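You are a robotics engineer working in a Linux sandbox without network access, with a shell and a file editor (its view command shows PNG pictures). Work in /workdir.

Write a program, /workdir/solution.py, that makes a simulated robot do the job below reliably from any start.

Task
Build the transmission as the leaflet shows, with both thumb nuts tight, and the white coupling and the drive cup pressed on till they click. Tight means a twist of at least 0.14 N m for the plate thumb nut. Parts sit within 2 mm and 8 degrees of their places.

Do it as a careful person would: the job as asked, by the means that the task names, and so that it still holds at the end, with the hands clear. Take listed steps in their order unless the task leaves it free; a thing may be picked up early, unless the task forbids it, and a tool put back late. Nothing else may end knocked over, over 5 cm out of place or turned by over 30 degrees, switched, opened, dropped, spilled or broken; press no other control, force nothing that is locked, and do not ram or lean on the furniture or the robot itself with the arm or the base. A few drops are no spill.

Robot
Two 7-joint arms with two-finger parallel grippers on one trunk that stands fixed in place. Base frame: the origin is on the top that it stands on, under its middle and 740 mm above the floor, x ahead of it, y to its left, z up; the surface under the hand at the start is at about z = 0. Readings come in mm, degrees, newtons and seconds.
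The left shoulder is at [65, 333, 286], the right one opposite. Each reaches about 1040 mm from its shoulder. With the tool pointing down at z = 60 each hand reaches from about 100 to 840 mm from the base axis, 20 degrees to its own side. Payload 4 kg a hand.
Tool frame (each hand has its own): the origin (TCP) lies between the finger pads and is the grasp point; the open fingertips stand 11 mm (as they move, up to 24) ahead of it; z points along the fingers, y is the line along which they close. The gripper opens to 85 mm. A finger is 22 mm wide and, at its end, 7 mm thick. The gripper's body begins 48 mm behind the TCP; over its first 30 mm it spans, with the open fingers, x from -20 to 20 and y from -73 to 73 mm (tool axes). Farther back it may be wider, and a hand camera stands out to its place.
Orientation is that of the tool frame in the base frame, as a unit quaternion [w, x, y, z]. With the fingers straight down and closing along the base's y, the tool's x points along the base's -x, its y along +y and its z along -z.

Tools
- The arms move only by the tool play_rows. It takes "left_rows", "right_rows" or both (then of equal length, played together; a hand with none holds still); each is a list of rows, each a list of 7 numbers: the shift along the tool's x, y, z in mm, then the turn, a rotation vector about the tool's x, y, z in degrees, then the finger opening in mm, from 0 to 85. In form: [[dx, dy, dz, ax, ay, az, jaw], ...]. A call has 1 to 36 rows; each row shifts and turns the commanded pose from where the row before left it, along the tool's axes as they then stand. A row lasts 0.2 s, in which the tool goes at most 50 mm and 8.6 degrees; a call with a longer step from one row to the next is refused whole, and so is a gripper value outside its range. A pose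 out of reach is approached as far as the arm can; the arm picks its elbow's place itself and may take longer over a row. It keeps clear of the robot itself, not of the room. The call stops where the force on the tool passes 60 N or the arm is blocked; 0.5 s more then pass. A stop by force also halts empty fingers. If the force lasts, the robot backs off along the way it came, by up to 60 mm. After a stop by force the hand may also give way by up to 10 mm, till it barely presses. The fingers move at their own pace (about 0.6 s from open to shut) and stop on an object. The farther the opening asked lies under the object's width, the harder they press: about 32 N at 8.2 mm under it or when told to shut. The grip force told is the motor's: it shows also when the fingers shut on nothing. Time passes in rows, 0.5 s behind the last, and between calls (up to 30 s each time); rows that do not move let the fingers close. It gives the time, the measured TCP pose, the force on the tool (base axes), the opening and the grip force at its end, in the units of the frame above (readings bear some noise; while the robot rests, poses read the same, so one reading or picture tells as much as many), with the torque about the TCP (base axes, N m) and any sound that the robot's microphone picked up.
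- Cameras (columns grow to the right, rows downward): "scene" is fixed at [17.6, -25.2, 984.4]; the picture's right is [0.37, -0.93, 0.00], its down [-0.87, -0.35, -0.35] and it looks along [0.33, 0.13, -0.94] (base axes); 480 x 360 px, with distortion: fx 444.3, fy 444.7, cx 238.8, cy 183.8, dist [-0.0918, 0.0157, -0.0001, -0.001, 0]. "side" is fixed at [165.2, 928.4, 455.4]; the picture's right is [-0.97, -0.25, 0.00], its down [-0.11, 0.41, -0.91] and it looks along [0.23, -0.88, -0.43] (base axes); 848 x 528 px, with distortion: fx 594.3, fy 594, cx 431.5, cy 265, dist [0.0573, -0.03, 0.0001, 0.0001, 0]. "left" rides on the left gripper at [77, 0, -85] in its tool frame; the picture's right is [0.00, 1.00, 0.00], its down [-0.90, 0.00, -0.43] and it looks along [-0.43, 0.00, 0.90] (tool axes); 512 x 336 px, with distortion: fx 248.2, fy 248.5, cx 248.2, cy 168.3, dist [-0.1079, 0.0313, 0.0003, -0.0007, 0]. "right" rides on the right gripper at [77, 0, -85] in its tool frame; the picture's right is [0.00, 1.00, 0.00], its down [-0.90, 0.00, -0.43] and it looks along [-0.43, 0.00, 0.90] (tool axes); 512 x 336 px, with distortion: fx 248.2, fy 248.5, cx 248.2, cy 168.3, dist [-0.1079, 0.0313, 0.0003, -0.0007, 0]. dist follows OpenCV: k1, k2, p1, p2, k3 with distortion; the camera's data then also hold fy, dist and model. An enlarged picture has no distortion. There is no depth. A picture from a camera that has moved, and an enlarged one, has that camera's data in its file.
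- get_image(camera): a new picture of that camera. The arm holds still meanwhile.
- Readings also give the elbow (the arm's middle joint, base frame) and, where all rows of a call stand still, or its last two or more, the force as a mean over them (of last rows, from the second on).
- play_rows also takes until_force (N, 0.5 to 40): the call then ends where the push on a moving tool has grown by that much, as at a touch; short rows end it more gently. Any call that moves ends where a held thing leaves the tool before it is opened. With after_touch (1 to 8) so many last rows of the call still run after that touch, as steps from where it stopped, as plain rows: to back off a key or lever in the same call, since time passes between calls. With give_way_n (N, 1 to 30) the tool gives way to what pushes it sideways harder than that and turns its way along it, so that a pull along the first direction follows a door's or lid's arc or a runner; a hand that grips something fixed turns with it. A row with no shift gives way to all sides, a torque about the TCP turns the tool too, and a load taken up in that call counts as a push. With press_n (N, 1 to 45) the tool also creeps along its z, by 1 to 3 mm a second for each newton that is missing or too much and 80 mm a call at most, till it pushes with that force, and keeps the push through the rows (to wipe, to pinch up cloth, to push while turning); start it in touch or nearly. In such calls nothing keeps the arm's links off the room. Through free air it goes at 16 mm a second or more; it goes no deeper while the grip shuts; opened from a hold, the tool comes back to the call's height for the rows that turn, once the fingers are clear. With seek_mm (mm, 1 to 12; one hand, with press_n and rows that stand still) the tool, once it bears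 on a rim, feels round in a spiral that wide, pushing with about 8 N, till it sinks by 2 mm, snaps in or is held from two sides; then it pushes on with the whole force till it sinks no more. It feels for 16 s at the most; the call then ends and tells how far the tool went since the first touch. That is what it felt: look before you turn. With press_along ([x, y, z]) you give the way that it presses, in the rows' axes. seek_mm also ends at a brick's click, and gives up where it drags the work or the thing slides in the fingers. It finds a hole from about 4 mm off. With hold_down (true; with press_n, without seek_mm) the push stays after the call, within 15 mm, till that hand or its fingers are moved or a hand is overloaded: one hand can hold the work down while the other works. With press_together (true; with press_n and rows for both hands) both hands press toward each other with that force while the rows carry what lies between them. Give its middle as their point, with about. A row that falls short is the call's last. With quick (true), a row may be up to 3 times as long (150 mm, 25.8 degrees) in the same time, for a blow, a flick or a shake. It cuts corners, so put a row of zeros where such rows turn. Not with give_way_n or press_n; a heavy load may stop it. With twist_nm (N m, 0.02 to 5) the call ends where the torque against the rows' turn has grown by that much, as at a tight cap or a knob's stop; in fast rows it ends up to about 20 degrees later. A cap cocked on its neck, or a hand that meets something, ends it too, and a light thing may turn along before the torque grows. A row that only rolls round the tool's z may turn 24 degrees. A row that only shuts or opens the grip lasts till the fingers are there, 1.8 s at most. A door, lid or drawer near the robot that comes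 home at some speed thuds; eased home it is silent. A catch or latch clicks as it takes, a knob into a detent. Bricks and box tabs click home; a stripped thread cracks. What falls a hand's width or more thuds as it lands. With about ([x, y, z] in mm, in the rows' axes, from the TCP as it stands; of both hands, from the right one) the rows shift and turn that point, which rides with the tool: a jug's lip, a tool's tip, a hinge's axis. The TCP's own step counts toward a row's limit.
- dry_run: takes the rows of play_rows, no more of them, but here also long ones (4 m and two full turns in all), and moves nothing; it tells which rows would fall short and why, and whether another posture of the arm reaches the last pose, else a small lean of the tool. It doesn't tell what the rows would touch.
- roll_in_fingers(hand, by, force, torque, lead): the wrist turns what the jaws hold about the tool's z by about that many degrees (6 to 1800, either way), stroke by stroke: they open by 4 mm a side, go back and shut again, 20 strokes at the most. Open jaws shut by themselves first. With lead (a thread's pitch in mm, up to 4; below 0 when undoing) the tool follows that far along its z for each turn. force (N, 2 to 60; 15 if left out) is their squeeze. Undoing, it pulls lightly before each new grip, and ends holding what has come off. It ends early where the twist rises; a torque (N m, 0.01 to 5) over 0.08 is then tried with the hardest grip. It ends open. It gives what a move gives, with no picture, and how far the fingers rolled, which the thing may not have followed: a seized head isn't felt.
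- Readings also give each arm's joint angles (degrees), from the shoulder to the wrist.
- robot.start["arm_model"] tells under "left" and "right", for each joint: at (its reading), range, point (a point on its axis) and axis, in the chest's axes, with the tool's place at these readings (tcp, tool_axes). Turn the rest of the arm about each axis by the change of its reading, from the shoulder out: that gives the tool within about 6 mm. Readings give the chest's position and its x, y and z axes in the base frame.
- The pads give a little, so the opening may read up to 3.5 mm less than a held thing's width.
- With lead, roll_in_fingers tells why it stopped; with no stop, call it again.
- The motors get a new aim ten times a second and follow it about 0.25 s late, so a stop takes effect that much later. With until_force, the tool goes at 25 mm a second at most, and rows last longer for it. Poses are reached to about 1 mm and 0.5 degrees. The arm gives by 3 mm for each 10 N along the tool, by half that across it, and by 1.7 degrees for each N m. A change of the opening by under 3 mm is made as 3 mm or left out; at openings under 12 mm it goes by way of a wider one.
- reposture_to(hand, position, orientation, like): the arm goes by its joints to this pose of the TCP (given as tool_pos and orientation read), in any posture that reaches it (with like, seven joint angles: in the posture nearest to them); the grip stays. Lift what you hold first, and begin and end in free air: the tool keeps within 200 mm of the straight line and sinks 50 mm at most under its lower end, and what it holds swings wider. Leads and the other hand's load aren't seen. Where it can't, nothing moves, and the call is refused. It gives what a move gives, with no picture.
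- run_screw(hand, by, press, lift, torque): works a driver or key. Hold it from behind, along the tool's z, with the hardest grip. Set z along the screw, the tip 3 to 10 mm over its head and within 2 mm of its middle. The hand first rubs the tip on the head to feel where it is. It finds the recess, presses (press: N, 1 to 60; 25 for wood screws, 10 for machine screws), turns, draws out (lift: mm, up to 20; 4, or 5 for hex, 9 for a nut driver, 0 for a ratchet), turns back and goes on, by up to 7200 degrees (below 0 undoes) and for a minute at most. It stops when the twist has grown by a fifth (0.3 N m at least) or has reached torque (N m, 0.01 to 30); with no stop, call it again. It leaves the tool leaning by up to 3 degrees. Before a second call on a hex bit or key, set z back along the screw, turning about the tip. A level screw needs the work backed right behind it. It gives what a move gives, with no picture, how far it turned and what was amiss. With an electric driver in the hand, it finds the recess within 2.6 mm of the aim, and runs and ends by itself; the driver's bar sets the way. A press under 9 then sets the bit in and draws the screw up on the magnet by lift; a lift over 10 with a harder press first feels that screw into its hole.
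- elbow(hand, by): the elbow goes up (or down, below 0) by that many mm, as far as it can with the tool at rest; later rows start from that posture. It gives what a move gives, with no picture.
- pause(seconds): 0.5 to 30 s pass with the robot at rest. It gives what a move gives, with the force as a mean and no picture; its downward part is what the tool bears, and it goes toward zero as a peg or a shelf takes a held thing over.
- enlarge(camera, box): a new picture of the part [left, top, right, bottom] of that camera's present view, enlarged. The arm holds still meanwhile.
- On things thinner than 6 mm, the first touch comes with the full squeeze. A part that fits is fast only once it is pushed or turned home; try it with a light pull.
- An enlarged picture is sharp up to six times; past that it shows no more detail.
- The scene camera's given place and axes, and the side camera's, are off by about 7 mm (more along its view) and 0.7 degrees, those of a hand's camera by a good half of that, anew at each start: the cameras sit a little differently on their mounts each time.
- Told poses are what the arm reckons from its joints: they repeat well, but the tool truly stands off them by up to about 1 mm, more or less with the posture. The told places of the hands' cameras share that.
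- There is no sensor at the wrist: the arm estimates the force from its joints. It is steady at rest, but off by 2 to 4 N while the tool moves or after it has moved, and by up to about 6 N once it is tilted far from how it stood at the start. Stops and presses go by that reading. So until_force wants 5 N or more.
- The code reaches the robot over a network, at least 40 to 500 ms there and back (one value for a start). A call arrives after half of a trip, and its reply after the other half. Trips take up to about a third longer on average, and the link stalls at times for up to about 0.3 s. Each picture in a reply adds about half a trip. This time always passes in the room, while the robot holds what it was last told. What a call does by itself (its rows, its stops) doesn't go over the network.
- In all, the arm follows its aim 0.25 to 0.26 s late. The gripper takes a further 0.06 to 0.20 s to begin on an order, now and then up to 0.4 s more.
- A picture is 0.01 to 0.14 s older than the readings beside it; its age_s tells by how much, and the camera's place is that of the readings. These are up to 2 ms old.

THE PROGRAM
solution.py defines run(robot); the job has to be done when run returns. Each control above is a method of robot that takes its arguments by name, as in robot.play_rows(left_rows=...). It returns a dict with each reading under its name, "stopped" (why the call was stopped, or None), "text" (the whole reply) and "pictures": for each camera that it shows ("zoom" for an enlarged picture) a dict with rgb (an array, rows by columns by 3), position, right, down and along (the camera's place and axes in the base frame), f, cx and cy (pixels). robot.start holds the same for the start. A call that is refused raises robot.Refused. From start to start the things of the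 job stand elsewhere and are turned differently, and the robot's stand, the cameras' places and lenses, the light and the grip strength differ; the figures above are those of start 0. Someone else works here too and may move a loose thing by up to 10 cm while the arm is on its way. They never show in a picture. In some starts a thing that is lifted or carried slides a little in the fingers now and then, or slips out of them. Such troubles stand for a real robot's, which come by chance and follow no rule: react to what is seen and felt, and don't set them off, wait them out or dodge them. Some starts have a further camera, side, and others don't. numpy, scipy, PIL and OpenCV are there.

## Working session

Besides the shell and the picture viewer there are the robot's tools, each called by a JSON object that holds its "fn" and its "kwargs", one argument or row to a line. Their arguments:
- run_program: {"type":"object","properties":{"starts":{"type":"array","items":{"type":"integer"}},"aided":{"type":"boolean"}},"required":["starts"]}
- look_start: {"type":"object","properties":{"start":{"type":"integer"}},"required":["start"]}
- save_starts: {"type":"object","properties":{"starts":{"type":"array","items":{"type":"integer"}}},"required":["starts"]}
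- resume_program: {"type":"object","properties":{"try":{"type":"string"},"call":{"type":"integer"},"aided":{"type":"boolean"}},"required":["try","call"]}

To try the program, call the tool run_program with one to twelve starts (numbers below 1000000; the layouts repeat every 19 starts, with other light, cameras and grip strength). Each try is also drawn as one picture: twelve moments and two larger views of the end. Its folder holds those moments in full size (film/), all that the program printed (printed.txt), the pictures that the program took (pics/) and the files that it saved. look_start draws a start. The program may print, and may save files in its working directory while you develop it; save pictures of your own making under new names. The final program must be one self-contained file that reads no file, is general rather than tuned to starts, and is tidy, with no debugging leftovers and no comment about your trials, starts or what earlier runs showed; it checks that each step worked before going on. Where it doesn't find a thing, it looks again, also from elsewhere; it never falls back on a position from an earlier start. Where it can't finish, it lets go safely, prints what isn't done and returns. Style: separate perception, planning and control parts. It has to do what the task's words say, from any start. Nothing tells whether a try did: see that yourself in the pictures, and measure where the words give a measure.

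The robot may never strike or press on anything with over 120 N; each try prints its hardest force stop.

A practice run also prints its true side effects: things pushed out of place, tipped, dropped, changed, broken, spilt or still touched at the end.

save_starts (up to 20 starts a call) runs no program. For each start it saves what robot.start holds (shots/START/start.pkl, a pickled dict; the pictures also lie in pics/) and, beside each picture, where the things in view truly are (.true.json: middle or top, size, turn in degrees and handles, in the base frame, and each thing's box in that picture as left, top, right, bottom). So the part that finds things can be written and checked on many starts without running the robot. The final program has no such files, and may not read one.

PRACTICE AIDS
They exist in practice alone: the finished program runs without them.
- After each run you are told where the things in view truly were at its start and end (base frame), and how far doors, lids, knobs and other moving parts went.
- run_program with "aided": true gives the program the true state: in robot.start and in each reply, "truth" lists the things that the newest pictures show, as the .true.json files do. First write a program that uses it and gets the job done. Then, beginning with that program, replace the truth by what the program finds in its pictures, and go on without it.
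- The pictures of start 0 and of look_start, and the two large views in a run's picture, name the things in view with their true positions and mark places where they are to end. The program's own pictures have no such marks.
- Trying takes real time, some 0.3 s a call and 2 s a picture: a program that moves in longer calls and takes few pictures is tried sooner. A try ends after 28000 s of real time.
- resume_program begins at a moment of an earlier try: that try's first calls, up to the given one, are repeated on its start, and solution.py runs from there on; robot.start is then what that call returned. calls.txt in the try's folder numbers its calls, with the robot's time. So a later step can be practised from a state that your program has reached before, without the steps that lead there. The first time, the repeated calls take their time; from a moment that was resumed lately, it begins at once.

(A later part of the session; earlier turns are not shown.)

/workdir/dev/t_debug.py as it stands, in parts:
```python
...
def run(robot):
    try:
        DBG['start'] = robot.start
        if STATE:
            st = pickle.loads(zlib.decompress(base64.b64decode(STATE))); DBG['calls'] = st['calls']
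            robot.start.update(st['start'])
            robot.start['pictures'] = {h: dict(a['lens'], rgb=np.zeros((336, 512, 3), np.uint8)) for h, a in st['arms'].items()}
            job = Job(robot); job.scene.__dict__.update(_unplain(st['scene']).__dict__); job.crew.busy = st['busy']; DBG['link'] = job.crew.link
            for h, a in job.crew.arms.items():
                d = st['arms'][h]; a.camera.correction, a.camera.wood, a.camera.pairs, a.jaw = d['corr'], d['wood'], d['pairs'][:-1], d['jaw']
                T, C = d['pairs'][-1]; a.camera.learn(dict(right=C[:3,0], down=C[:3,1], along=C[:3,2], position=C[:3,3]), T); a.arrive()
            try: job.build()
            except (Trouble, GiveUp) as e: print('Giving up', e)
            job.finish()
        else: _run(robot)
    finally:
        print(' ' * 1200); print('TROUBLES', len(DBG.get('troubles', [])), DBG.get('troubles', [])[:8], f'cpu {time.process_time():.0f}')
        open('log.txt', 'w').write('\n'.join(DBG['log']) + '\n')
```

{"fn": "run_program", "kwargs": {
  "starts": [0,1,5,21,22,25,27,11],
  "aided": true
}}

```text
start 0: the program ran to its end; ended at 1443 s after 754 calls; force stops 0; side effects: none; picture: runs/016_start0/film.png
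truly, at the start (base frame, mm): transmission base middle [336.0, 82.0, 35.0], turned -87.0 degrees; sealed bearing middle [296.0, 375.0, 18.0], turned -90.0 degrees; sealed bearing middle [296.0, 319.0, 18.0], turned -90.0 degrees; sealed bearing middle [296.0, 263.0, 18.0], turned -90.0 degrees; sealed bearing middle [244.0, 375.0, 18.0], turned -90.0 degrees; sealed bearing middle [244.0, 319.0, 18.0], turned -90.0 degrees; sealed bearing middle [244.0, 263.0, 18.0], turned -90.0 degrees; small gear middle [530.0, 352.0, 28.0], turned -75.0 degrees; idler gear middle [178.0, 469.0, 24.0], turned 87.0 degrees; large gear middle [376.0, 227.0, 35.0], turned -164.0 degrees; pillar sleeve middle [205.0, 227.0, 23.0], turned 164.0 degrees; pillar sleeve middle [105.0, 228.0, 16.0], turned 18.0 degrees; upper plate middle [398.0, -151.0, 19.0], turned -90.0 degrees; plate thumb nut middle [205.0, -18.0, 7.0], turned 27.0 degrees; plate thumb nut middle [184.0, 85.0, 7.0], turned -22.0 degrees; motor coupling middle [242.0, 47.0, 8.0], turned 118.0 degrees
truly, at the end (base frame, mm): transmission base middle [336.0, 82.0, 35.0], turned -87.0 degrees; sealed bearing middle [337.0, 52.0, 62.0], turned -152.0 degrees; sealed bearing middle [334.0, 121.0, 24.0], turned -105.0 degrees; sealed bearing middle [335.0, 93.0, 24.0], turned -92.0 degrees; sealed bearing middle [335.0, 93.0, 62.0], turned 170.0 degrees; sealed bearing middle [334.0, 120.0, 62.0], turned -103.0 degrees; sealed bearing middle [337.0, 53.0, 24.0], turned -95.0 degrees; small gear middle [334.0, 121.0, 46.0], turned -103.0 degrees; idler gear middle [335.0, 93.0, 42.0], turned -3.0 degrees; large gear middle [337.0, 53.0, 46.0], turned 173.0 degrees; pillar sleeve middle [332.0, 155.0, 39.0], turned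 149.0 degrees; pillar sleeve middle [339.0, 8.0, 39.0], turned 1.0 degrees; upper plate middle [336.0, 81.0, 59.0], turned -87.0 degrees; plate thumb nut middle [332.0, 155.0, 69.0], turned -94.0 degrees; plate thumb nut middle [339.0, 8.0, 69.0], turned -162.0 degrees; motor coupling middle [334.0, 121.0, 74.0], turned 137.0 degrees
1 -0.06]
[735 t1406]   touch coupling over 7.3 [ 0.59 -0.84] F [ 1.  -1.1 -0.6]
[736 t1421]   .. play_rows   stopped in row 3 (left hand): it sank and bears again, or is held from two sides; the comm
[736 t1421]   touch coupling over 4.3 [ 1.6  -0.15] F [ 0.  -2.3  0.2]
[738 t1423] VISIT coupling 0.5s left
[743 t1428]   base d165 0.1s [336.21  80.54  -0.22] lean 0.5 hd -87.2 moved [-0.16  0.11  0.31] s0.82
[743 t1428]   slot d166 0.1s coupling misfit [0.04 5.71 0.85] s0.60 truth[motor coupling d[-0.4  -1.47  0.72] tilt0]
[747 t1434]   .. play_rows  snap None
[753 t1440]   base d167 0.1s [335.99  80.71  -0.72] lean 0.5 hd -87.2 moved [-0.22  0.17 -0.51] s0.78
[753 t1440]   slot d168 0.1s coupling misfit [0.24 1.4  0.5 ] s0.60 truth[sealed bearing d[-0.38 -0.47 11.9 ] tilt0] truth[motor coupling d[-0.38 -1.47 -0.1 ] tilt0]
The transmission is built.
                                                                                                                                                                                                                                                                                                                                                                                                                                                                                                                                                                                                                                                                                                                                                                                                                                                                                                                                                                                                                                                                                                                                                                                                                                                
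TROUBLES 5 ['119:lower idler bearing:the right arm was stopped: stopped (right hand): the held thing left t', '266:large gear:the left arm was stopped: stopped in row 5 (left hand): the held thing', '445:upper idler bearing:the right arm was stopped: stopped (right hand): the held thing left t', '596:thumb nut at the axle end:the thumb nut is not in its place', '627:thumb nut at the axle end:the thumb nut is not in its place'] cpu 180

start 1: the program ran to its end; ended at 1055 s after 556 calls; force stops 0; side effects: none; picture: runs/016_start1/film.png
truly, at the start (base frame, mm): transmission base middle [361.0, 41.0, 35.0], turned -82.0 degrees; sealed bearing middle [284.0, 319.0, 18.0], turned -91.0 degrees; sealed bearing middle [283.0, 263.0, 18.0], turned -91.0 degrees; sealed bearing middle [281.0, 207.0, 18.0], turned -91.0 degrees; sealed bearing middle [232.0, 320.0, 18.0], turned -91.0 degrees; sealed bearing middle [231.0, 265.0, 18.0], turned -91.0 degrees; sealed bearing middle [229.0, 209.0, 18.0], turned -91.0 degrees; small gear middle [259.0, 413.0, 28.0], turned -150.0 degrees; idler gear middle [168.0, 386.0, 24.0], turned 119.0 degrees; large gear middle [463.0, 358.0, 24.0], turned -168.0 degrees; pillar sleeve middle [237.0, 143.0, 8.0], turned -179.0 degrees; pillar sleeve middle [238.0, -34.0, 16.0], turned -88.0 degrees; upper plate middle [398.0, -201.0, 19.0], turned -90.0 degrees; plate thumb nut middle [190.0, 59.0, 7.0], turned -26.0 degrees; plate thumb nut middle [446.0, -82.0, 7.0], turned 80.0 degrees; motor coupling middle [244.0, -224.0, 15.0], turned 125.0 degrees
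truly, at the end (base frame, mm): transmission base middle [361.0, 41.0, 35.0], turned -82.0 degrees; sealed bearing middle [365.0, 12.0, 63.0], turned -91.0 degrees; sealed bearing middle [355.0, 79.0, 24.0], turned -105.0 degrees; sealed bearing middle [359.0, 51.0, 24.0], turned -95.0 degrees; sealed bearing middle [365.0, 12.0, 24.0], turned -122.0 degrees; sealed bearing middle [355.0, 79.0, 62.0], turned -104.0 degrees; sealed bearing middle [359.0, 51.0, 62.0], turned -92.0 degrees; small gear middle [355.0, 79.0, 46.0], turned -165.0 degrees; idler gear middle [359.0, 51.0, 42.0], turned 74.0 degrees; large gear middle [365.0, 12.0, 46.0], turned 172.0 degrees; pillar sleeve middle [372.0, -32.0, 40.0], turned -136.0 degrees; pillar sleeve middle [351.0, 114.0, 39.0], turned -56.0 degrees; upper plate middle [361.0, 41.0, 59.0], turned -81.0 degrees; plate thumb nut middle [350.0, 114.0, 69.0], turned 156.0 degrees; plate thumb nut middle [401.0, -117.0, 16.0], turned -78.0 degrees; motor coupling middle [244.0, -224.0, 15.0], turned 125.0 degrees
s out of reach
thumb nut at the axle end: the thumb nut is out of reach
thumb nut at the axle end: the thumb nut is out of reach
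thumb nut at the axle end: the thumb nut is out of reach
thumb nut at the axle end: the thumb nut is out of reach
thumb nut at the axle end: the thumb nut is out of reach
thumb nut at the axle end: the thumb nut is out of reach
thumb nut at the axle end: the thumb nut is out of reach
thumb nut at the axle end: the thumb nut is out of reach
thumb nut at the axle end: the thumb nut is out of reach
thumb nut at the axle end: the thumb nut is out of reach
Giving up: the thumb nut at the axle end can't be fitted
Not done: thumb nut at the axle end, drive cup, coupling
                                                                                                                                                                                                                                                                                                                                                                                                                                                                                                                                                                                                                                                                                                                                                                                                                                                                                                                                                                                                                                                                                                                                                                                                                                                
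TROUBLES 15 ['89:lower motor bearing:the right arm was stopped: stopped in row 5 (right hand): the held thi', '533:thumb nut at the axle end:the right arm was stopped: stopped in row 1 (right hand): the held thi', '555:thumb nut at the axle end:the thumb nut is out of reach', '555:thumb nut at the axle end:the thumb nut is out of reach', '555:thumb nut at the axle end:the thumb nut is out of reach', '555:thumb nut at the axle end:the thumb nut is out of reach', '555:thumb nut at the axle end:the thumb nut is out of reach', '555:thumb nut at the axle end:the thumb nut is out of reach'] cpu 519

start 5: the program ran to its end; ended at 308 s after 163 calls; force stops 0; side effects: none; picture: runs/016_start5/film.png
truly, at the start (base frame, mm): transmission base middle [320.0, -11.0, 35.0], turned -87.0 degrees; sealed bearing middle [277.0, 277.0, 18.0], turned -87.0 degrees; sealed bearing middle [280.0, 221.0, 18.0], turned -87.0 degrees; sealed bearing middle [283.0, 165.0, 18.0], turned -87.0 degrees; sealed bearing middle [225.0, 275.0, 18.0], turned -87.0 degrees; sealed bearing middle [228.0, 219.0, 18.0], turned -87.0 degrees; sealed bearing middle [231.0, 163.0, 18.0], turned -87.0 degrees; small gear middle [138.0, 287.0, 11.0], turned -87.0 degrees; idler gear middle [403.0, 320.0, 31.0], turned 97.0 degrees; large gear middle [198.0, -86.0, 28.0], turned -44.0 degrees; pillar sleeve middle [493.0, 308.0, 16.0], turned 83.0 degrees; pillar sleeve middle [203.0, 24.0, 16.0], turned -48.0 degrees; upper plate middle [398.0, -251.0, 19.0], turned -90.0 degrees; plate thumb nut middle [434.0, 33.0, 7.0], turned 152.0 degrees; plate thumb nut middle [241.0, -309.0, 14.0], turned 70.0 degrees; motor coupling middle [99.0, -261.0, 8.0], turned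 -21.0 degrees
truly, at the end (base frame, mm): transmission base middle [320.0, -11.0, 35.0], turned -87.0 degrees; sealed bearing middle [321.0, -39.0, 24.0], turned -104.0 degrees; sealed bearing middle [280.0, 221.0, 18.0], turned -87.0 degrees; sealed bearing middle [318.0, 28.0, 24.0], turned -104.0 degrees; sealed bearing middle [225.0, 275.0, 18.0], turned -87.0 degrees; sealed bearing middle [320.0, 1.0, 24.0], turned -104.0 degrees; sealed bearing middle [231.0, 163.0, 18.0], turned -87.0 degrees; small gear middle [138.0, 287.0, 11.0], turned -87.0 degrees; idler gear middle [403.0, 320.0, 31.0], turned 97.0 degrees; large gear middle [198.0, -86.0, 28.0], turned -44.0 degrees; pillar sleeve middle [493.0, 308.0, 16.0], turned 83.0 degrees; pillar sleeve middle [203.0, 24.0, 16.0], turned -48.0 degrees; upper plate middle [398.0, -251.0, 19.0], turned -90.0 degrees; plate thumb nut middle [434.0, 33.0, 7.0], turned 152.0 degrees; plate thumb nut middle [241.0, -309.0, 14.0], turned 70.0 degrees; motor coupling middle [99.0, -261.0, 8.0], turned -21.0 degrees
ll gear: the small gear is out of reach
small gear: the small gear is out of reach
small gear: the small gear is out of reach
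small gear: the small gear is out of reach
small gear: the small gear is out of reach
small gear: the small gear is out of reach
small gear: the small gear is out of reach
small gear: the small gear is out of reach
small gear: the small gear is out of reach
small gear: the small gear is out of reach
small gear: the small gear is out of reach
small gear: the small gear is out of reach
small gear: the small gear is out of reach
small gear: the small gear is out of reach
Giving up: the small gear can't be fitted
Not done: small gear, idler gear, large gear, sleeve at the motor end, sleeve at the axle end, upper plate, upper motor bearing, upper idler bearing, upper axle bearing, thumb nut at the motor end, thumb nut at the axle end, drive cup, coupling
                                                                                                                                                                                                                                                                                                                                                                                                                                                                                                                                                                                                                                                                                                                                                                                                                                                                                                                                                                                                                                                                                                                                                                                                                                                
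TROUBLES 14 ['162:small gear:the small gear is out of reach', '162:small gear:the small gear is out of reach', '162:small gear:the small gear is out of reach', '162:small gear:the small gear is out of reach', '162:small gear:the small gear is out of reach', '162:small gear:the small gear is out of reach', '162:small gear:the small gear is out of reach', '162:small gear:the small gear is out of reach'] cpu 395

start 21: the program ran to its end; ended at 1339 s after 720 calls; force stops 0; side effects: none; picture: runs/016_start21/film.png
truly, at the start (base frame, mm): transmission base middle [284.0, 24.0, 35.0], turned -99.0 degrees; sealed bearing middle [246.0, 325.0, 18.0], turned -90.0 degrees; sealed bearing middle [246.0, 269.0, 18.0], turned -90.0 degrees; sealed bearing middle [246.0, 213.0, 18.0], turned -90.0 degrees; sealed bearing middle [194.0, 325.0, 18.0], turned -90.0 degrees; sealed bearing middle [194.0, 269.0, 18.0], turned -90.0 degrees; sealed bearing middle [194.0, 213.0, 18.0], turned -90.0 degrees; small gear middle [233.0, 398.0, 28.0], turned 37.0 degrees; idler gear middle [466.0, 284.0, 24.0], turned 146.0 degrees; large gear middle [67.0, 173.0, 28.0], turned 155.0 degrees; pillar sleeve middle [137.0, 136.0, 16.0], turned -19.0 degrees; pillar sleeve middle [306.0, 358.0, 23.0], turned 95.0 degrees; upper plate middle [348.0, -201.0, 19.0], turned -90.0 degrees; plate thumb nut middle [187.0, -60.0, 7.0], turned 127.0 degrees; plate thumb nut middle [174.0, -261.0, 14.0], turned 14.0 degrees; motor coupling middle [397.0, -11.0, 8.0], turned -34.0 degrees
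truly, at the end (base frame, mm): transmission base middle [283.0, 24.0, 35.0], turned -100.0 degrees; sealed bearing middle [289.0, 62.0, 24.0], turned -106.0 degrees; sealed bearing middle [284.0, 35.0, 24.0], turned -106.0 degrees; sealed bearing middle [290.0, 62.0, 62.0], turned -86.0 degrees; sealed bearing middle [278.0, -5.0, 62.0], turned -115.0 degrees; sealed bearing middle [278.0, -5.0, 24.0], turned -106.0 degrees; sealed bearing middle [284.0, 34.0, 62.0], turned -82.0 degrees; small gear middle [290.0, 62.0, 46.0], turned 22.0 degrees; idler gear middle [284.0, 34.0, 42.0], turned 100.0 degrees; large gear middle [278.0, -5.0, 46.0], turned -173.0 degrees; pillar sleeve middle [296.0, 97.0, 39.0], turned -19.0 degrees; pillar sleeve middle [270.0, -49.0, 39.0], turned 140.0 degrees; upper plate middle [283.0, 24.0, 59.0], turned -100.0 degrees; plate thumb nut middle [296.0, 97.0, 69.0], turned -15.0 degrees; plate thumb nut middle [270.0, -49.0, 69.0], turned -148.0 degrees; motor coupling middle [290.0, 62.0, 74.0], turned -37.0 degrees
304]   hand d156 0.1s foot [-0.83  0.13 24.52] change [ 0.24  0.   -0.3 ] [-0.02  0.07  0.  ] s0.74
[699 t1304]   seat d157 vs base [0.32 0.2  0.15] alone [-0.27 -0.21 -0.08]
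[701 t1307]   touch coupling over 6.7 [ 0.58 -0.16] F [ 0.1 -1.2  1.6]
[702 t1316]   .. play_rows   stopped in row 3 (left hand): it sank and bears again, or is held from two sides; the comm
[702 t1316]   touch coupling over 4.6 [0.92 1.83] F [-0.5 -2.6 -1.4]
[704 t1318] VISIT coupling 0.4s left
[709 t1322]   base d158 0.1s [282.74  24.94  -1.75] lean 0.2 hd -100.3 moved [ 0.74  0.38 -1.33] s0.49
[709 t1322]   slot d159 0.1s coupling misfit [0.94 6.13 1.36] s0.59 truth[motor coupling d[ 0.08  0.58 -0.31] tilt1]
[713 t1328]   .. play_rows  snap None
[719 t1332]   base d160 0.1s [281.63  24.93  -0.56] lean 0.2 hd -100.4 moved [-1.11 -0.01  1.19] s0.82
[719 t1332]   slot d161 0.1s coupling misfit [0.42 1.09 0.64] s0.66 truth[sealed bearing d[-1.4   0.82 11.84] tilt0] truth[motor coupling d[-1.4   0.82 -0.16] tilt0]
The transmission is built.
                                                                                                                                                                                                                                                                                                                                                                                                                                                                                                                                                                                                                                                                                                                                                                                                                                                                                                                                                                                                                                                                                                                                                                                                                                                
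TROUBLES 4 ['235:large gear:the large gear has been moved', '413:upper idler bearing:the fingers did not get hold of the bearing', '563:thumb nut at the axle end:the thumb nut is not in its place', '594:thumb nut at the axle end:the thumb nut is not in its place'] cpu 154

start 22: the program ran to its end; ended at 552 s after 307 calls; force stops 0; side effects: none; picture: runs/016_start22/film.png
truly, at the start (base frame, mm): transmission base middle [304.0, 121.0, 35.0], turned -86.0 degrees; sealed bearing middle [219.0, 408.0, 18.0], turned -89.0 degrees; sealed bearing middle [219.0, 352.0, 18.0], turned -89.0 degrees; sealed bearing middle [220.0, 296.0, 18.0], turned -89.0 degrees; sealed bearing middle [167.0, 407.0, 18.0], turned -89.0 degrees; sealed bearing middle [168.0, 351.0, 18.0], turned -89.0 degrees; sealed bearing middle [168.0, 295.0, 18.0], turned -89.0 degrees; small gear middle [129.0, 275.0, 35.0], turned -55.0 degrees; idler gear middle [312.0, 430.0, 31.0], turned -34.0 degrees; large gear middle [269.0, 491.0, 28.0], turned -10.0 degrees; pillar sleeve middle [395.0, 150.0, 16.0], turned 175.0 degrees; pillar sleeve middle [236.0, 234.0, 8.0], turned -178.0 degrees; upper plate middle [348.0, -101.0, 19.0], turned -90.0 degrees; plate thumb nut middle [263.0, -37.0, 14.0], turned -102.0 degrees; plate thumb nut middle [162.0, -191.0, 14.0], turned -146.0 degrees; motor coupling middle [223.0, 212.0, 8.0], turned 100.0 degrees
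truly, at the end (base frame, mm): transmission base middle [304.0, 121.0, 35.0], turned -86.0 degrees; sealed bearing middle [305.0, 93.0, 24.0], turned -103.0 degrees; sealed bearing middle [303.0, 133.0, 24.0], turned -85.0 degrees; sealed bearing middle [301.0, 161.0, 24.0], turned -90.0 degrees; sealed bearing middle [167.0, 407.0, 18.0], turned -89.0 degrees; sealed bearing middle [167.0, 351.0, 18.0], turned -89.0 degrees; sealed bearing middle [168.0, 295.0, 18.0], turned -89.0 degrees; small gear middle [301.0, 161.0, 46.0], turned -58.0 degrees; idler gear middle [303.0, 133.0, 42.0], turned -84.0 degrees; large gear middle [305.0, 93.0, 46.0], turned -87.0 degrees; pillar sleeve middle [299.0, 195.0, 40.0], turned -140.0 degrees; pillar sleeve middle [236.0, 234.0, 8.0], turned -178.0 degrees; upper plate middle [348.0, -101.0, 19.0], turned -90.0 degrees; plate thumb nut middle [263.0, -37.0, 14.0], turned -102.0 degrees; plate thumb nut middle [162.0, -191.0, 14.0], turned -146.0 degrees; motor coupling middle [223.0, 212.0, 8.0], turned 100.0 degrees
sleeve is out of reach
sleeve at the axle end: the sleeve is out of reach
sleeve at the axle end: the sleeve is out of reach
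sleeve at the axle end: the sleeve is out of reach
sleeve at the axle end: the sleeve is out of reach
sleeve at the axle end: the sleeve is out of reach
sleeve at the axle end: the sleeve is out of reach
sleeve at the axle end: the sleeve is out of reach
sleeve at the axle end: the sleeve is out of reach
sleeve at the axle end: the sleeve is out of reach
sleeve at the axle end: the sleeve is out of reach
sleeve at the axle end: the sleeve is out of reach
Giving up: the sleeve at the axle end can't be fitted
Not done: sleeve at the axle end, upper plate, upper motor bearing, upper idler bearing, upper axle bearing, thumb nut at the motor end, thumb nut at the axle end, drive cup, coupling
                                                                                                                                                                                                                                                                                                                                                                                                                                                                                                                                                                                                                                                                                                                                                                                                                                                                                                                                                                                                                                                                                                                                                                                                                                                
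TROUBLES 14 ['306:sleeve at the axle end:the sleeve is out of reach', '306:sleeve at the axle end:the sleeve is out of reach', '306:sleeve at the axle end:the sleeve is out of reach', '306:sleeve at the axle end:the sleeve is out of reach', '306:sleeve at the axle end:the sleeve is out of reach', '306:sleeve at the axle end:the sleeve is out of reach', '306:sleeve at the axle end:the sleeve is out of reach', '306:sleeve at the axle end:the sleeve is out of reach'] cpu 705

start 25: the program ran to its end; ended at 1218 s after 662 calls; force stops 0; side effects: none; picture: runs/016_start25/film.png
truly, at the start (base frame, mm): transmission base middle [316.0, 44.0, 35.0], turned -82.0 degrees; sealed bearing middle [296.0, 325.0, 18.0], turned -90.0 degrees; sealed bearing middle [296.0, 269.0, 18.0], turned -90.0 degrees; sealed bearing middle [296.0, 213.0, 18.0], turned -90.0 degrees; sealed bearing middle [244.0, 325.0, 18.0], turned -90.0 degrees; sealed bearing middle [244.0, 269.0, 18.0], turned -90.0 degrees; sealed bearing middle [244.0, 213.0, 18.0], turned -90.0 degrees; small gear middle [98.0, 213.0, 28.0], turned -15.0 degrees; idler gear middle [521.0, 329.0, 24.0], turned 58.0 degrees; large gear middle [189.0, 2.0, 28.0], turned -19.0 degrees; pillar sleeve middle [383.0, 345.0, 23.0], turned 16.0 degrees; pillar sleeve middle [227.0, 99.0, 16.0], turned -179.0 degrees; upper plate middle [398.0, -201.0, 19.0], turned -90.0 degrees; plate thumb nut middle [520.0, -203.0, 7.0], turned 70.0 degrees; plate thumb nut middle [135.0, -74.0, 7.0], turned -59.0 degrees; motor coupling middle [415.0, -34.0, 8.0], turned -179.0 degrees
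truly, at the end (base frame, mm): transmission base middle [315.0, 43.0, 35.0], turned -81.0 degrees; sealed bearing middle [314.0, 54.0, 24.0], turned -88.0 degrees; sealed bearing middle [310.0, 81.0, 62.0], turned -97.0 degrees; sealed bearing middle [320.0, 14.0, 24.0], turned -105.0 degrees; sealed bearing middle [309.0, 82.0, 24.0], turned -96.0 degrees; sealed bearing middle [314.0, 54.0, 62.0], turned -90.0 degrees; sealed bearing middle [320.0, 14.0, 62.0], turned -104.0 degrees; small gear middle [309.0, 82.0, 46.0], turned -43.0 degrees; idler gear middle [314.0, 54.0, 42.0], turned 38.0 degrees; large gear middle [320.0, 14.0, 46.0], turned -4.0 degrees; pillar sleeve middle [304.0, 117.0, 39.0], turned -29.0 degrees; pillar sleeve middle [327.0, -30.0, 39.0], turned -164.0 degrees; upper plate middle [315.0, 43.0, 59.0], turned -81.0 degrees; plate thumb nut middle [326.0, -30.0, 69.0], turned -69.0 degrees; plate thumb nut middle [304.0, 116.0, 69.0], turned -176.0 degrees; motor coupling middle [309.0, 82.0, 74.0], turned -142.0 degrees
s foot [-1.07  0.   24.99] change [-0.69  0.   -2.4 ] [-0.01  0.28 -0.  ] s0.68
[637 t1181]   base d145 0.1s [315.29  42.61  -0.49] lean 0.4 hd -81.4 moved [ 0.57 -0.02  0.26] s0.75
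[641 t1182]   hand d146 0.1s foot [-0.75  0.02 24.47] change [ 0.32  0.02 -0.51] [-0.01 -0.04  0.  ] s0.74
[641 t1182]   seat d147 vs base [-0.28  0.49  0.24] alone [-0.32  0.11 -0.19]
[643 t1186]   touch coupling over 5.0 [-0.04 -0.27] F [ 2.6 -1.3  0.6]
[644 t1196]   .. play_rows   stopped in row 3 (left hand): it sank and bears again, or is held from two sides; the comm
[644 t1196]   touch coupling over 3.9 [1.41 1.14] F [-1.4 -3.2  1.8]
[646 t1198] VISIT coupling 0.4s left
[651 t1202]   base d148 0.1s [315.39  42.98  -0.73] lean 0.4 hd -81.4 moved [ 0.09  0.37 -0.24] s0.83
[651 t1202]   slot d149 0.1s coupling misfit [0.76 4.7  2.61] s0.59 truth[motor coupling d[ 0.32  0.01 -0.71] tilt0]
[655 t1208]   .. play_rows  snap None
[661 t1212]   base d150 0.1s [315.67  42.69  -0.67] lean 0.4 hd -81.4 moved [ 0.28 -0.29  0.05] s0.74
[661 t1212]   slot d151 0.1s coupling misfit [0.24 1.37 0.65] s0.59 truth[motor coupling d[ 0.45 -0.75 -0.  ] tilt0]
The transmission is built.
                                                                                                                                                                                                                                                                                                                                                                                                                                                                                                                                                                                                                                                                                                                                                                                                                                                                                                                                                                                                                                                                                                                                                                                                                                                
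TROUBLES 2 ['459:thumb nut at the motor end:the thumb nut is not in its place', '603:coupling:the coupling has been moved'] cpu 119

start 27: the program ran to its end; ended at 663 s after 388 calls; force stops 0; side effects: none; picture: runs/016_start27/film.png
truly, at the start (base frame, mm): transmission base middle [288.0, 34.0, 35.0], turned -90.0 degrees; sealed bearing middle [246.0, 325.0, 18.0], turned -90.0 degrees; sealed bearing middle [246.0, 269.0, 18.0], turned -90.0 degrees; sealed bearing middle [246.0, 213.0, 18.0], turned -90.0 degrees; sealed bearing middle [194.0, 325.0, 18.0], turned -90.0 degrees; sealed bearing middle [194.0, 269.0, 18.0], turned -90.0 degrees; sealed bearing middle [194.0, 213.0, 18.0], turned -90.0 degrees; small gear middle [439.0, 327.0, 28.0], turned 67.0 degrees; idler gear middle [340.0, 229.0, 31.0], turned -127.0 degrees; large gear middle [147.0, 91.0, 28.0], turned -153.0 degrees; pillar sleeve middle [245.0, 403.0, 8.0], turned 4.0 degrees; pillar sleeve middle [205.0, 132.0, 16.0], turned -134.0 degrees; upper plate middle [348.0, -201.0, 19.0], turned -90.0 degrees; plate thumb nut middle [405.0, 1.0, 7.0], turned -54.0 degrees; plate thumb nut middle [142.0, 1.0, 7.0], turned -84.0 degrees; motor coupling middle [269.0, -117.0, 15.0], turned 69.0 degrees
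truly, at the end (base frame, mm): transmission base middle [288.0, 34.0, 35.0], turned -90.0 degrees; sealed bearing middle [288.0, 46.0, 24.0], turned -105.0 degrees; sealed bearing middle [288.0, 6.0, 24.0], turned -105.0 degrees; sealed bearing middle [246.0, 213.0, 18.0], turned -90.0 degrees; sealed bearing middle [194.0, 325.0, 18.0], turned -90.0 degrees; sealed bearing middle [287.0, 73.0, 24.0], turned -105.0 degrees; sealed bearing middle [194.0, 213.0, 18.0], turned -90.0 degrees; small gear middle [287.0, 73.0, 46.0], turned 27.0 degrees; idler gear middle [288.0, 46.0, 42.0], turned -158.0 degrees; large gear middle [288.0, 6.0, 46.0], turned -141.0 degrees; pillar sleeve middle [245.0, 403.0, 8.0], turned 4.0 degrees; pillar sleeve middle [287.0, 108.0, 40.0], turned -149.0 degrees; upper plate middle [348.0, -201.0, 19.0], turned -90.0 degrees; plate thumb nut middle [405.0, 1.0, 7.0], turned -54.0 degrees; plate thumb nut middle [142.0, 1.0, 7.0], turned -84.0 degrees; motor coupling middle [269.0, -117.0, 15.0], turned 69.0 degrees
: the sleeve is out of reach
sleeve at the axle end: the sleeve is out of reach
sleeve at the axle end: the sleeve is out of reach
sleeve at the axle end: the sleeve is out of reach
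sleeve at the axle end: the sleeve is out of reach
sleeve at the axle end: the sleeve is out of reach
sleeve at the axle end: the sleeve is out of reach
sleeve at the axle end: the sleeve is out of reach
sleeve at the axle end: the sleeve is out of reach
sleeve at the axle end: the sleeve is out of reach
sleeve at the axle end: the sleeve is out of reach
Giving up: the sleeve at the axle end can't be fitted
Not done: sleeve at the axle end, upper plate, upper motor bearing, upper idler bearing, upper axle bearing, thumb nut at the motor end, thumb nut at the axle end, drive cup, coupling
                                                                                                                                                                                                                                                                                                                                                                                                                                                                                                                                                                                                                                                                                                                                                                                                                                                                                                                                                                                                                                                                                                                                                                                                                                                
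TROUBLES 16 ['101:lower motor bearing:the bearing has slipped out of the fingers', '199:small gear:the left arm was stopped: stopped in row 6 (left hand): the held thing', '387:sleeve at the axle end:the sleeve is out of reach', '387:sleeve at the axle end:the sleeve is out of reach', '387:sleeve at the axle end:the sleeve is out of reach', '387:sleeve at the axle end:the sleeve is out of reach', '387:sleeve at the axle end:the sleeve is out of reach', '387:sleeve at the axle end:the sleeve is out of reach'] cpu 460

start 11: the program ran to its end; ended at 1540 s after 716 calls; force stops 0; side effects: none; picture: runs/016_start11/film.png
truly, at the start (base frame, mm): transmission base middle [338.0, -16.0, 35.0], turned -90.0 degrees; sealed bearing middle [296.0, 275.0, 18.0], turned -90.0 degrees; sealed bearing middle [296.0, 219.0, 18.0], turned -90.0 degrees; sealed bearing middle [296.0, 163.0, 18.0], turned -90.0 degrees; sealed bearing middle [244.0, 275.0, 18.0], turned -90.0 degrees; sealed bearing middle [244.0, 219.0, 18.0], turned -90.0 degrees; sealed bearing middle [244.0, 163.0, 18.0], turned -90.0 degrees; small gear middle [173.0, 364.0, 28.0], turned 122.0 degrees; idler gear middle [298.0, 387.0, 24.0], turned 141.0 degrees; large gear middle [198.0, -51.0, 28.0], turned -75.0 degrees; pillar sleeve middle [114.0, 265.0, 16.0], turned -169.0 degrees; pillar sleeve middle [547.0, 274.0, 16.0], turned 32.0 degrees; upper plate middle [398.0, -251.0, 19.0], turned -90.0 degrees; plate thumb nut middle [282.0, -357.0, 11.0], turned 67.0 degrees; plate thumb nut middle [251.0, 63.0, 7.0], turned -55.0 degrees; motor coupling middle [252.0, -53.0, 8.0], turned -179.0 degrees
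truly, at the end (base frame, mm): transmission base middle [338.0, -16.0, 35.0], turned -90.0 degrees; sealed bearing middle [338.0, -46.0, 24.0], turned -105.0 degrees; sealed bearing middle [338.0, -46.0, 62.0], turned -105.0 degrees; sealed bearing middle [337.0, 23.0, 24.0], turned -105.0 degrees; sealed bearing middle [338.0, -5.0, 62.0], turned -92.0 degrees; sealed bearing middle [338.0, 23.0, 62.0], turned -125.0 degrees; sealed bearing middle [338.0, -5.0, 24.0], turned -30.0 degrees; small gear middle [338.0, 23.0, 46.0], turned 146.0 degrees; idler gear middle [338.0, -5.0, 42.0], turned 141.0 degrees; large gear middle [338.0, -46.0, 46.0], turned -90.0 degrees; pillar sleeve middle [337.0, -90.0, 39.0], turned -169.0 degrees; pillar sleeve middle [338.0, 58.0, 39.0], turned 4.0 degrees; upper plate middle [338.0, -16.0, 59.0], turned -90.0 degrees; plate thumb nut middle [337.0, -90.0, 69.0], turned 1.0 degrees; plate thumb nut middle [338.0, 58.0, 69.0], turned 123.0 degrees; motor coupling middle [338.0, 23.0, 74.0], turned -163.0 degrees
t1482]   there True [252.95 -55.05   0.75] 0.74/0.75 d158
[687 t1489]   hand d159 0.1s foot [ 0.12  0.2  26.34] change [0.08 0.2  0.09] [-0.01 -0.4   0.  ] s0.76
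[691 t1492]   base d160 0.2s [338.53 -17.74  -0.17] lean 0.1 hd -90.2 moved [0.34 0.21 0.43] s0.80
[695 t1495]   hand d161 0.1s foot [ 0.05  0.2  26.58] change [-0.08 -0.    0.24] [-0.02  0.24 -0.  ] s0.68
[695 t1495]   seat d162 vs base [-0.21  0.18  0.12] alone [ 0.05 -0.13 -0.05]
[697 t1499]   touch coupling over 6.6 [-0.09 -0.17] F [ 1.2 -1.2 -0.2]
[698 t1517]   touch coupling over 3.7 [-0.02  0.5 ] F [ 2.3 -4.4  6.3]
[700 t1519] VISIT coupling 0.7s left
[705 t1524]   base d163 0.1s [338.71 -17.77  -0.05] lean 0.0 hd -90.3 moved [ 0.19 -0.02  0.12] s0.81
[705 t1524]   slot d164 0.1s coupling misfit [0.71 4.89 1.6 ] s0.62 truth[motor coupling d[ 1.34 -1.4   0.12] tilt0]
[709 t1531]   .. play_rows  snap None
[715 t1536]   base d165 0.1s [338.62 -17.69  -0.03] lean 0.0 hd -90.3 moved [-0.09  0.08  0.02] s0.85
[715 t1536]   slot d166 0.1s coupling misfit [0.51 0.48 1.72] s0.62 truth[sealed bearing d[ 0.36 -1.59 11.69] tilt0] truth[motor coupling d[ 0.36 -1.59 -0.31] tilt0]
The transmission is built.
                                                                                                                                                                                                                                                                                                                                                                                                                                                                                                                                                                                                                                                                                                                                                                                                                                                                                                                                                                                                                                                                                                                                                                                                                                                
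TROUBLES 2 ['151:lower idler bearing:the bearing does not go in', '256:small gear:the small gear does not go in'] cpu 171
```

```bash
cd /workdir; sed -i "s/' ' \* 1200/' ' * 2500/" dev/t_debug.py; for s in 1 5 22 27; do echo == $s; grep -v "out of reach" runs/016_start$s/printed.txt | grep -v -E "^ *$|TROUBLES|Not done" | tail -5 | cut -c1-250; done; echo; grep -h -E "thumb nut (misfit|over)|roll_in|not in its" runs/016_start{0,21,25,11,1}/printed.txt | cut -c1-150
```

```text
== 1
thumb nut at the axle end: the right arm was stopped: stopped in row 1 (right hand): the held thing left the tool; the commanded pose is now the measured one
[549 t1001]   base d118 0.2s [362.06  39.78   0.08] lean 0.3 hd -81.2 moved [-0.36 -0.72 -0.07] s0.81
[549 t1001]   over d119 1.5s 12 views; missing [] new thumb nut [ 403. -117.   17.] L91 s0.49 T;
[555 t1022]   again thumb nut d120 0.5s [ 395.53 -118.75   15.86] lean 90.8 hd 178.4 moved [-0.43 -0.15 -1.17] s0.48 truth[plate thumb nut d[ 1.14 -0.42 -0.23] tilt90]
Giving up: the thumb nut at the axle end can't be fitted
== 5
[154 t266]   seat d025 vs base [ 0.07 -0.03 -0.02] alone [ 0.26 -0.32 -0.06]
[156 t269]   touch bearing over 2.8 [0.25 0.43] F [-0.7 -0.3  1.3]
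[162 t275]   base d026 0.1s [321.28 -10.75  -0.67] lean 0.5 hd -87.0 moved [-0.18 -0.39 -0.55] s0.82
[162 t275]   slot d027 0.0s bearing misfit [0.18 0.76 1.33] s0.86 truth[sealed bearing d[ 1.79 -0.59 -0.33] tilt0]
Giving up: the small gear can't be fitted
== 22
[298 t501]   seat d062 vs base [ 0.1  -0.05  0.1 ] alone [ 0.17 -0.04  0.07]
[300 t508]   touch sleeve over 1.8 [ 0.04 -0.1 ] F [ 0.6 -0.3 -0.7]
[306 t514]   base d063 0.1s [303.03 120.42  -0.74] lean 0.1 hd -86.5 moved [0.21 0.18 0.57] s0.75
[306 t514]   slot d064 0.1s sleeve misfit [0.44 1.01 0.59] s0.71 truth[pillar sleeve d[-0.42 -1.22 -0.1 ] tilt0]
Giving up: the sleeve at the axle end can't be fitted
== 27
[338 t558]   slot d066 0.1s sleeve misfit [0.51 0.51 0.84] s0.65 truth[pillar sleeve d[ 0.11 -0.94  0.07] tilt0]
[381 t593]   base d067 0.4s [287.36  34.28   0.58] lean 0.2 hd -89.7 moved [-0.8   1.01  0.62] s0.73
[381 t593]   over d068 17.9s 32 views; missing [] new sleeve [247. 405.   8.] L83 s0.56 T;
[387 t629]   again sleeve d069 0.4s [245.94 388.53   7.24] lean 87.1 hd 88.6 moved [-1.95 -1.    0.29] s0.53 truth[pillar sleeve d[-0.06  0.97  0.01] tilt90]
Giving up: the sleeve at the axle end can't be fitted

[545 t852]   touch thumb nut over 4.3 [ 0.28 -0.12] F [ 0.2  0.4 -2.4]
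[552 t858]   slot d120 0.1s thumb nut misfit [0.51 5.78 0.93] s0.62 truth[plate thumb nut d[ 0.04 -0.45 -0.47] tilt0]
[556 t924]   .. roll_in_fingers 940.0  None
[557 t995]   .. roll_in_fingers 900.0  None
[558 t1020]   .. roll_in_fingers 109.0  the twist at the wrist rose to the torque asked for
[559 t1031]   .. roll_in_fingers 2.0  the twist at the wrist rose to the torque asked for
[566 t1046]   slot d122 0.1s thumb nut misfit [0.38 0.84 1.63] s0.62 truth[plate thumb nut d[-0.52 -0.04  0.43] tilt0]
[589 t1072]   touch thumb nut over 4.1 [-0.74  1.37] F [-0.2  0.8  0.6]
[596 t1080]   slot d130 0.1s thumb nut misfit [0.1  6.06 1.18] s0.59 truth[plate thumb nut d[-0.2  -0.57  0.27] tilt0]
thumb nut at the axle end: the thumb nut is not in its place
[619 t1103]   touch thumb nut over 5.6 [ 0.36 -0.41] F [ 0.9  0.3 -2.2]
[620 t1111]   touch thumb nut over 4.2 [-0.37  1.19] F [ 1.3 -1.8 -2.5]
[627 t1117]   slot d138 0.1s thumb nut misfit [0.19 6.12 1.32] s0.61 truth[plate thumb nut d[-0.28 -0.62  0.07] tilt0]
thumb nut at the axle end: the thumb nut is not in its place
[650 t1140]   touch thumb nut over 5.4 [ 0.07 -0.  ] F [ 0.2 -1.4 -2.4]
[651 t1148]   touch thumb nut over 3.9 [-0.73  0.93] F [ 1.  -0.7 -1.9]
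[658 t1154]   slot d146 0.1s thumb nut misfit [0.07 5.95 1.37] s0.63 truth[plate thumb nut d[-0.61 -0.97  0.11] tilt0]
[662 t1220]   .. roll_in_fingers 920.0  None
[663 t1289]   .. roll_in_fingers 900.0  None
[664 t1315]   .. roll_in_fingers 134.0  the twist at the wrist rose to the torque asked for
[665 t1326]   .. roll_in_fingers 2.0  the twist at the wrist rose to the torque asked for
[672 t1337]   slot d148 0.1s thumb nut misfit [0.16 0.66 0.68] s0.62 truth[plate thumb nut d[ 0.12 -1.31  0.89] tilt0]
TROUBLES 5 ['119:lower idler bearing:the right arm was stopped: stopped (right hand): the held thing left t', '266:large gear:the left arm was stopped
[511 t745]   touch thumb nut over 5.4 [-0.04  0.23] F [-1.  -1.   0.4]
[512 t750]   touch thumb nut over 4.8 [ 0.91 -0.2 ] F [-1.5 -0.6  0.2]
[519 t756]   slot d113 0.1s thumb nut misfit [0.63 5.59 0.42] s0.64 truth[plate thumb nut d[-1.46  0.72  0.73] tilt0]
[523 t822]   .. roll_in_fingers 980.0  None
[524 t892]   .. roll_in_fingers 900.0  None
[525 t914]   .. roll_in_fingers 71.0  the twist at the wrist rose to the torque asked for
[526 t925]   .. roll_in_fingers 1.0  the twist at the wrist rose to the torque asked for
[533 t936]   slot d115 0.1s thumb nut misfit [ 0.66 -0.13  0.29] s0.69 truth[plate thumb nut d[-1.46  0.61  0.68] tilt0]
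[556 t964]   touch thumb nut over 3.8 [-0.35 -1.94] F [-0.6 -1.9  0.7]
[563 t970]   slot d123 0.1s thumb nut misfit [0.28 7.14 1.75] s0.53 truth[plate thumb nut d[-1.38  0.43  0.98] tilt0]
thumb nut at the axle end: the thumb nut is not in its place
[586 t990]   touch thumb nut over 4.6 [ 0.01 -0.81] F [ 1.2 -1.6  0.4]
[587 t999]   touch thumb nut over 3.3 [-1.4  -0.75] F [ 0.7 -1.  -0.6]
[594 t1006]   slot d131 0.1s thumb nut misfit [0.3  6.94 2.53] s0.54 truth[plate thumb nut d[-0.81  0.92  0.85] tilt0]
thumb nut at the axle end: the thumb nut is not in its place
[617 t1026]   touch thumb nut over 6.3 [ 0.06 -0.99] F [1.1 0.4 1.8]
[618 t1043]   touch thumb nut over 3.6 [ 0.31 -0.64] F [-0.1  1.3  7.4]
[625 t1050]   slot d139 0.1s thumb nut misfit [0.6  5.88 1.43] s0.63 truth[plate thumb nut d[-0.87  0.73  0.11] tilt0]
[629 t1118]   .. roll_in_fingers 1030.0  None
[630 t1188]   .. roll_in_fingers 910.0  None
[631 t1209]   .. roll_in_fingers 11.0  the twist at the wrist rose to the torque asked for
[632 t1220]   .. roll_in_fingers 1.0  the twist at the wrist rose to the torque asked for
[638 t1232]   slot d141 0.1s thumb nut misfit [0.52 0.57 0.79] s0.66 truth[plate thumb nut d[-1.1   0.3   0.59] tilt0]
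TROUBLES 4 ['235:large gear:the large gear has been moved', '413:upper idler bearing:the fingers did not get hold of the bearing', '563:thumb nut at t
[451 t615]   touch thumb nut over 4.7 [-0.28 -0.28] F [ 0.4 -0.7  2.3]
[452 t622]   touch thumb nut over 3.3 [-2.99  0.31] F [ 0.  -2.2  0.2]
[459 t627]   slot d107 0.1s thumb nut misfit [0.15 7.04 1.48] s0.56 truth[plate thumb nut d[-0.34  0.08  0.17] tilt0]
thumb nut at the motor end: the thumb nut is not in its place
[482 t646]   touch thumb nut over 4.9 [-0.43 -0.16] F [-0.5 -1.4  0.1]
[483 t652]   touch thumb nut over 4.5 [-0.3  -0.09] F [-1.2  0.2  1.7]
[490 t658]   slot d115 0.1s thumb nut misfit [0.55 5.4  2.99] s0.57 truth[plate thumb nut d[-1.42  0.04  1.05] tilt0]
[494 t724]   .. roll_in_fingers 960.0  None
[495 t794]   .. roll_in_fingers 900.0  None
[496 t819]   .. roll_in_fingers 109.0  the twist at the wrist rose to the torque asked for
[497 t830]   .. roll_in_fingers 2.0  the twist at the wrist rose to the torque asked for
[504 t840]   slot d117 0.1s thumb nut misfit [ 0.68 -0.75  1.6 ] s0.79 truth[plate thumb nut d[-1.65 -0.43 -0.62] tilt0]
[531 t885]   touch thumb nut over 2.9 [-0.2   1.29] F [ 1.6 -1.6  0.6]
[538 t892]   slot d125 0.1s thumb nut misfit [0.19 4.77 2.95] s0.62 truth[plate thumb nut d[ 3.86 -0.5  -0.08] tilt0]
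[542 t957]   .. roll_in_fingers 860.0  None
[543 t1027]   .. roll_in_fingers 900.0  None
[544 t1053]   .. roll_in_fingers 157.0  the twist at the wrist rose to the torque asked for
[545 t1064]   .. roll_in_fingers 1.0  the twist at the wrist rose to the torque asked for
[552 t1074]   slot d127 0.1s thumb nut misfit [ 0.33 -0.64  2.67] s0.68 truth[plate thumb nut d[ 3.82 -0.59  0.6 ] tilt0]
TROUBLES 2 ['459:thumb nut at the motor end:the thumb nut is not in its place', '603:coupling:the coupling has been moved'] cpu 119
[567 t979]   touch thumb nut over 4.5 [ 0.65 -0.23] F [-1.8 -0.9 -0.5]
[568 t986]   touch thumb nut over 3.8 [0.62 0.1 ] F [-0.6 -0.6 -0.3]
[575 t992]   slot d134 0.1s thumb nut misfit [0.23 5.93 1.33] s0.68 truth[plate thumb nut d[0.26 0.22 0.7 ] tilt0]
[579 t1060]   .. roll_in_fingers 1010.0  None
[580 t1131]   .. roll_in_fingers 900.0  None
[581 t1155]   .. roll_in_fingers 45.0  the twist at the wrist rose to the torque asked for
[582 t1167]   .. roll_in_fingers 2.0  the twist at the wrist rose to the torque asked for
[588 t1178]   slot d136 0.1s thumb nut misfit [0.27 0.6  1.29] s0.65 truth[plate thumb nut d[ 0.76 -0.1   0.83] tilt0]
[611 t1215]   touch thumb nut over 5.3 [-0.1  -0.16] F [-0.9 -0.2 -1.2]
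[612 t1225]   touch thumb nut over 3.4 [-1.69 -0.43] F [-1.2 -2.8  0.1]
[619 t1232]   slot d144 0.1s thumb nut misfit [0.41 4.84 0.65] s0.68 truth[plate thumb nut d[ 0.38 -0.73 -0.57] tilt0]
[623 t1298]   .. roll_in_fingers 890.0  None
[624 t1369]   .. roll_in_fingers 900.0  None
[625 t1395]   .. roll_in_fingers 133.0  the twist at the wrist rose to the torque asked for
[626 t1406]   .. roll_in_fingers 2.0  the twist at the wrist rose to the torque asked for
[633 t1419]   slot d146 0.1s thumb nut misfit [0.09 0.36 0.9 ] s0.66 truth[plate thumb nut d[ 0.46 -0.91  0.64] tilt0]
[498 t758]   touch thumb nut over 3.3 [-0.19 -1.46] F [ 0.4  0.3 -2.4]
[505 t766]   slot d112 0.1s thumb nut misfit [0.59 5.78 0.97] s0.62 truth[plate thumb nut d[1.05 0.33 0.98] tilt0]
[509 t832]   .. roll_in_fingers 940.0  None
[510 t902]   .. roll_in_fingers 900.0  None
[511 t928]   .. roll_in_fingers 133.0  the twist at the wrist rose to the torque asked for
[512 t939]   .. roll_in_fingers 2.0  the twist at the wrist rose to the torque asked for
[518 t948]   slot d114 0.1s thumb nut misfit [0.41 0.16 0.7 ] s0.62 truth[plate thumb nut d[ 1.2  -0.07  0.91] tilt0]
```

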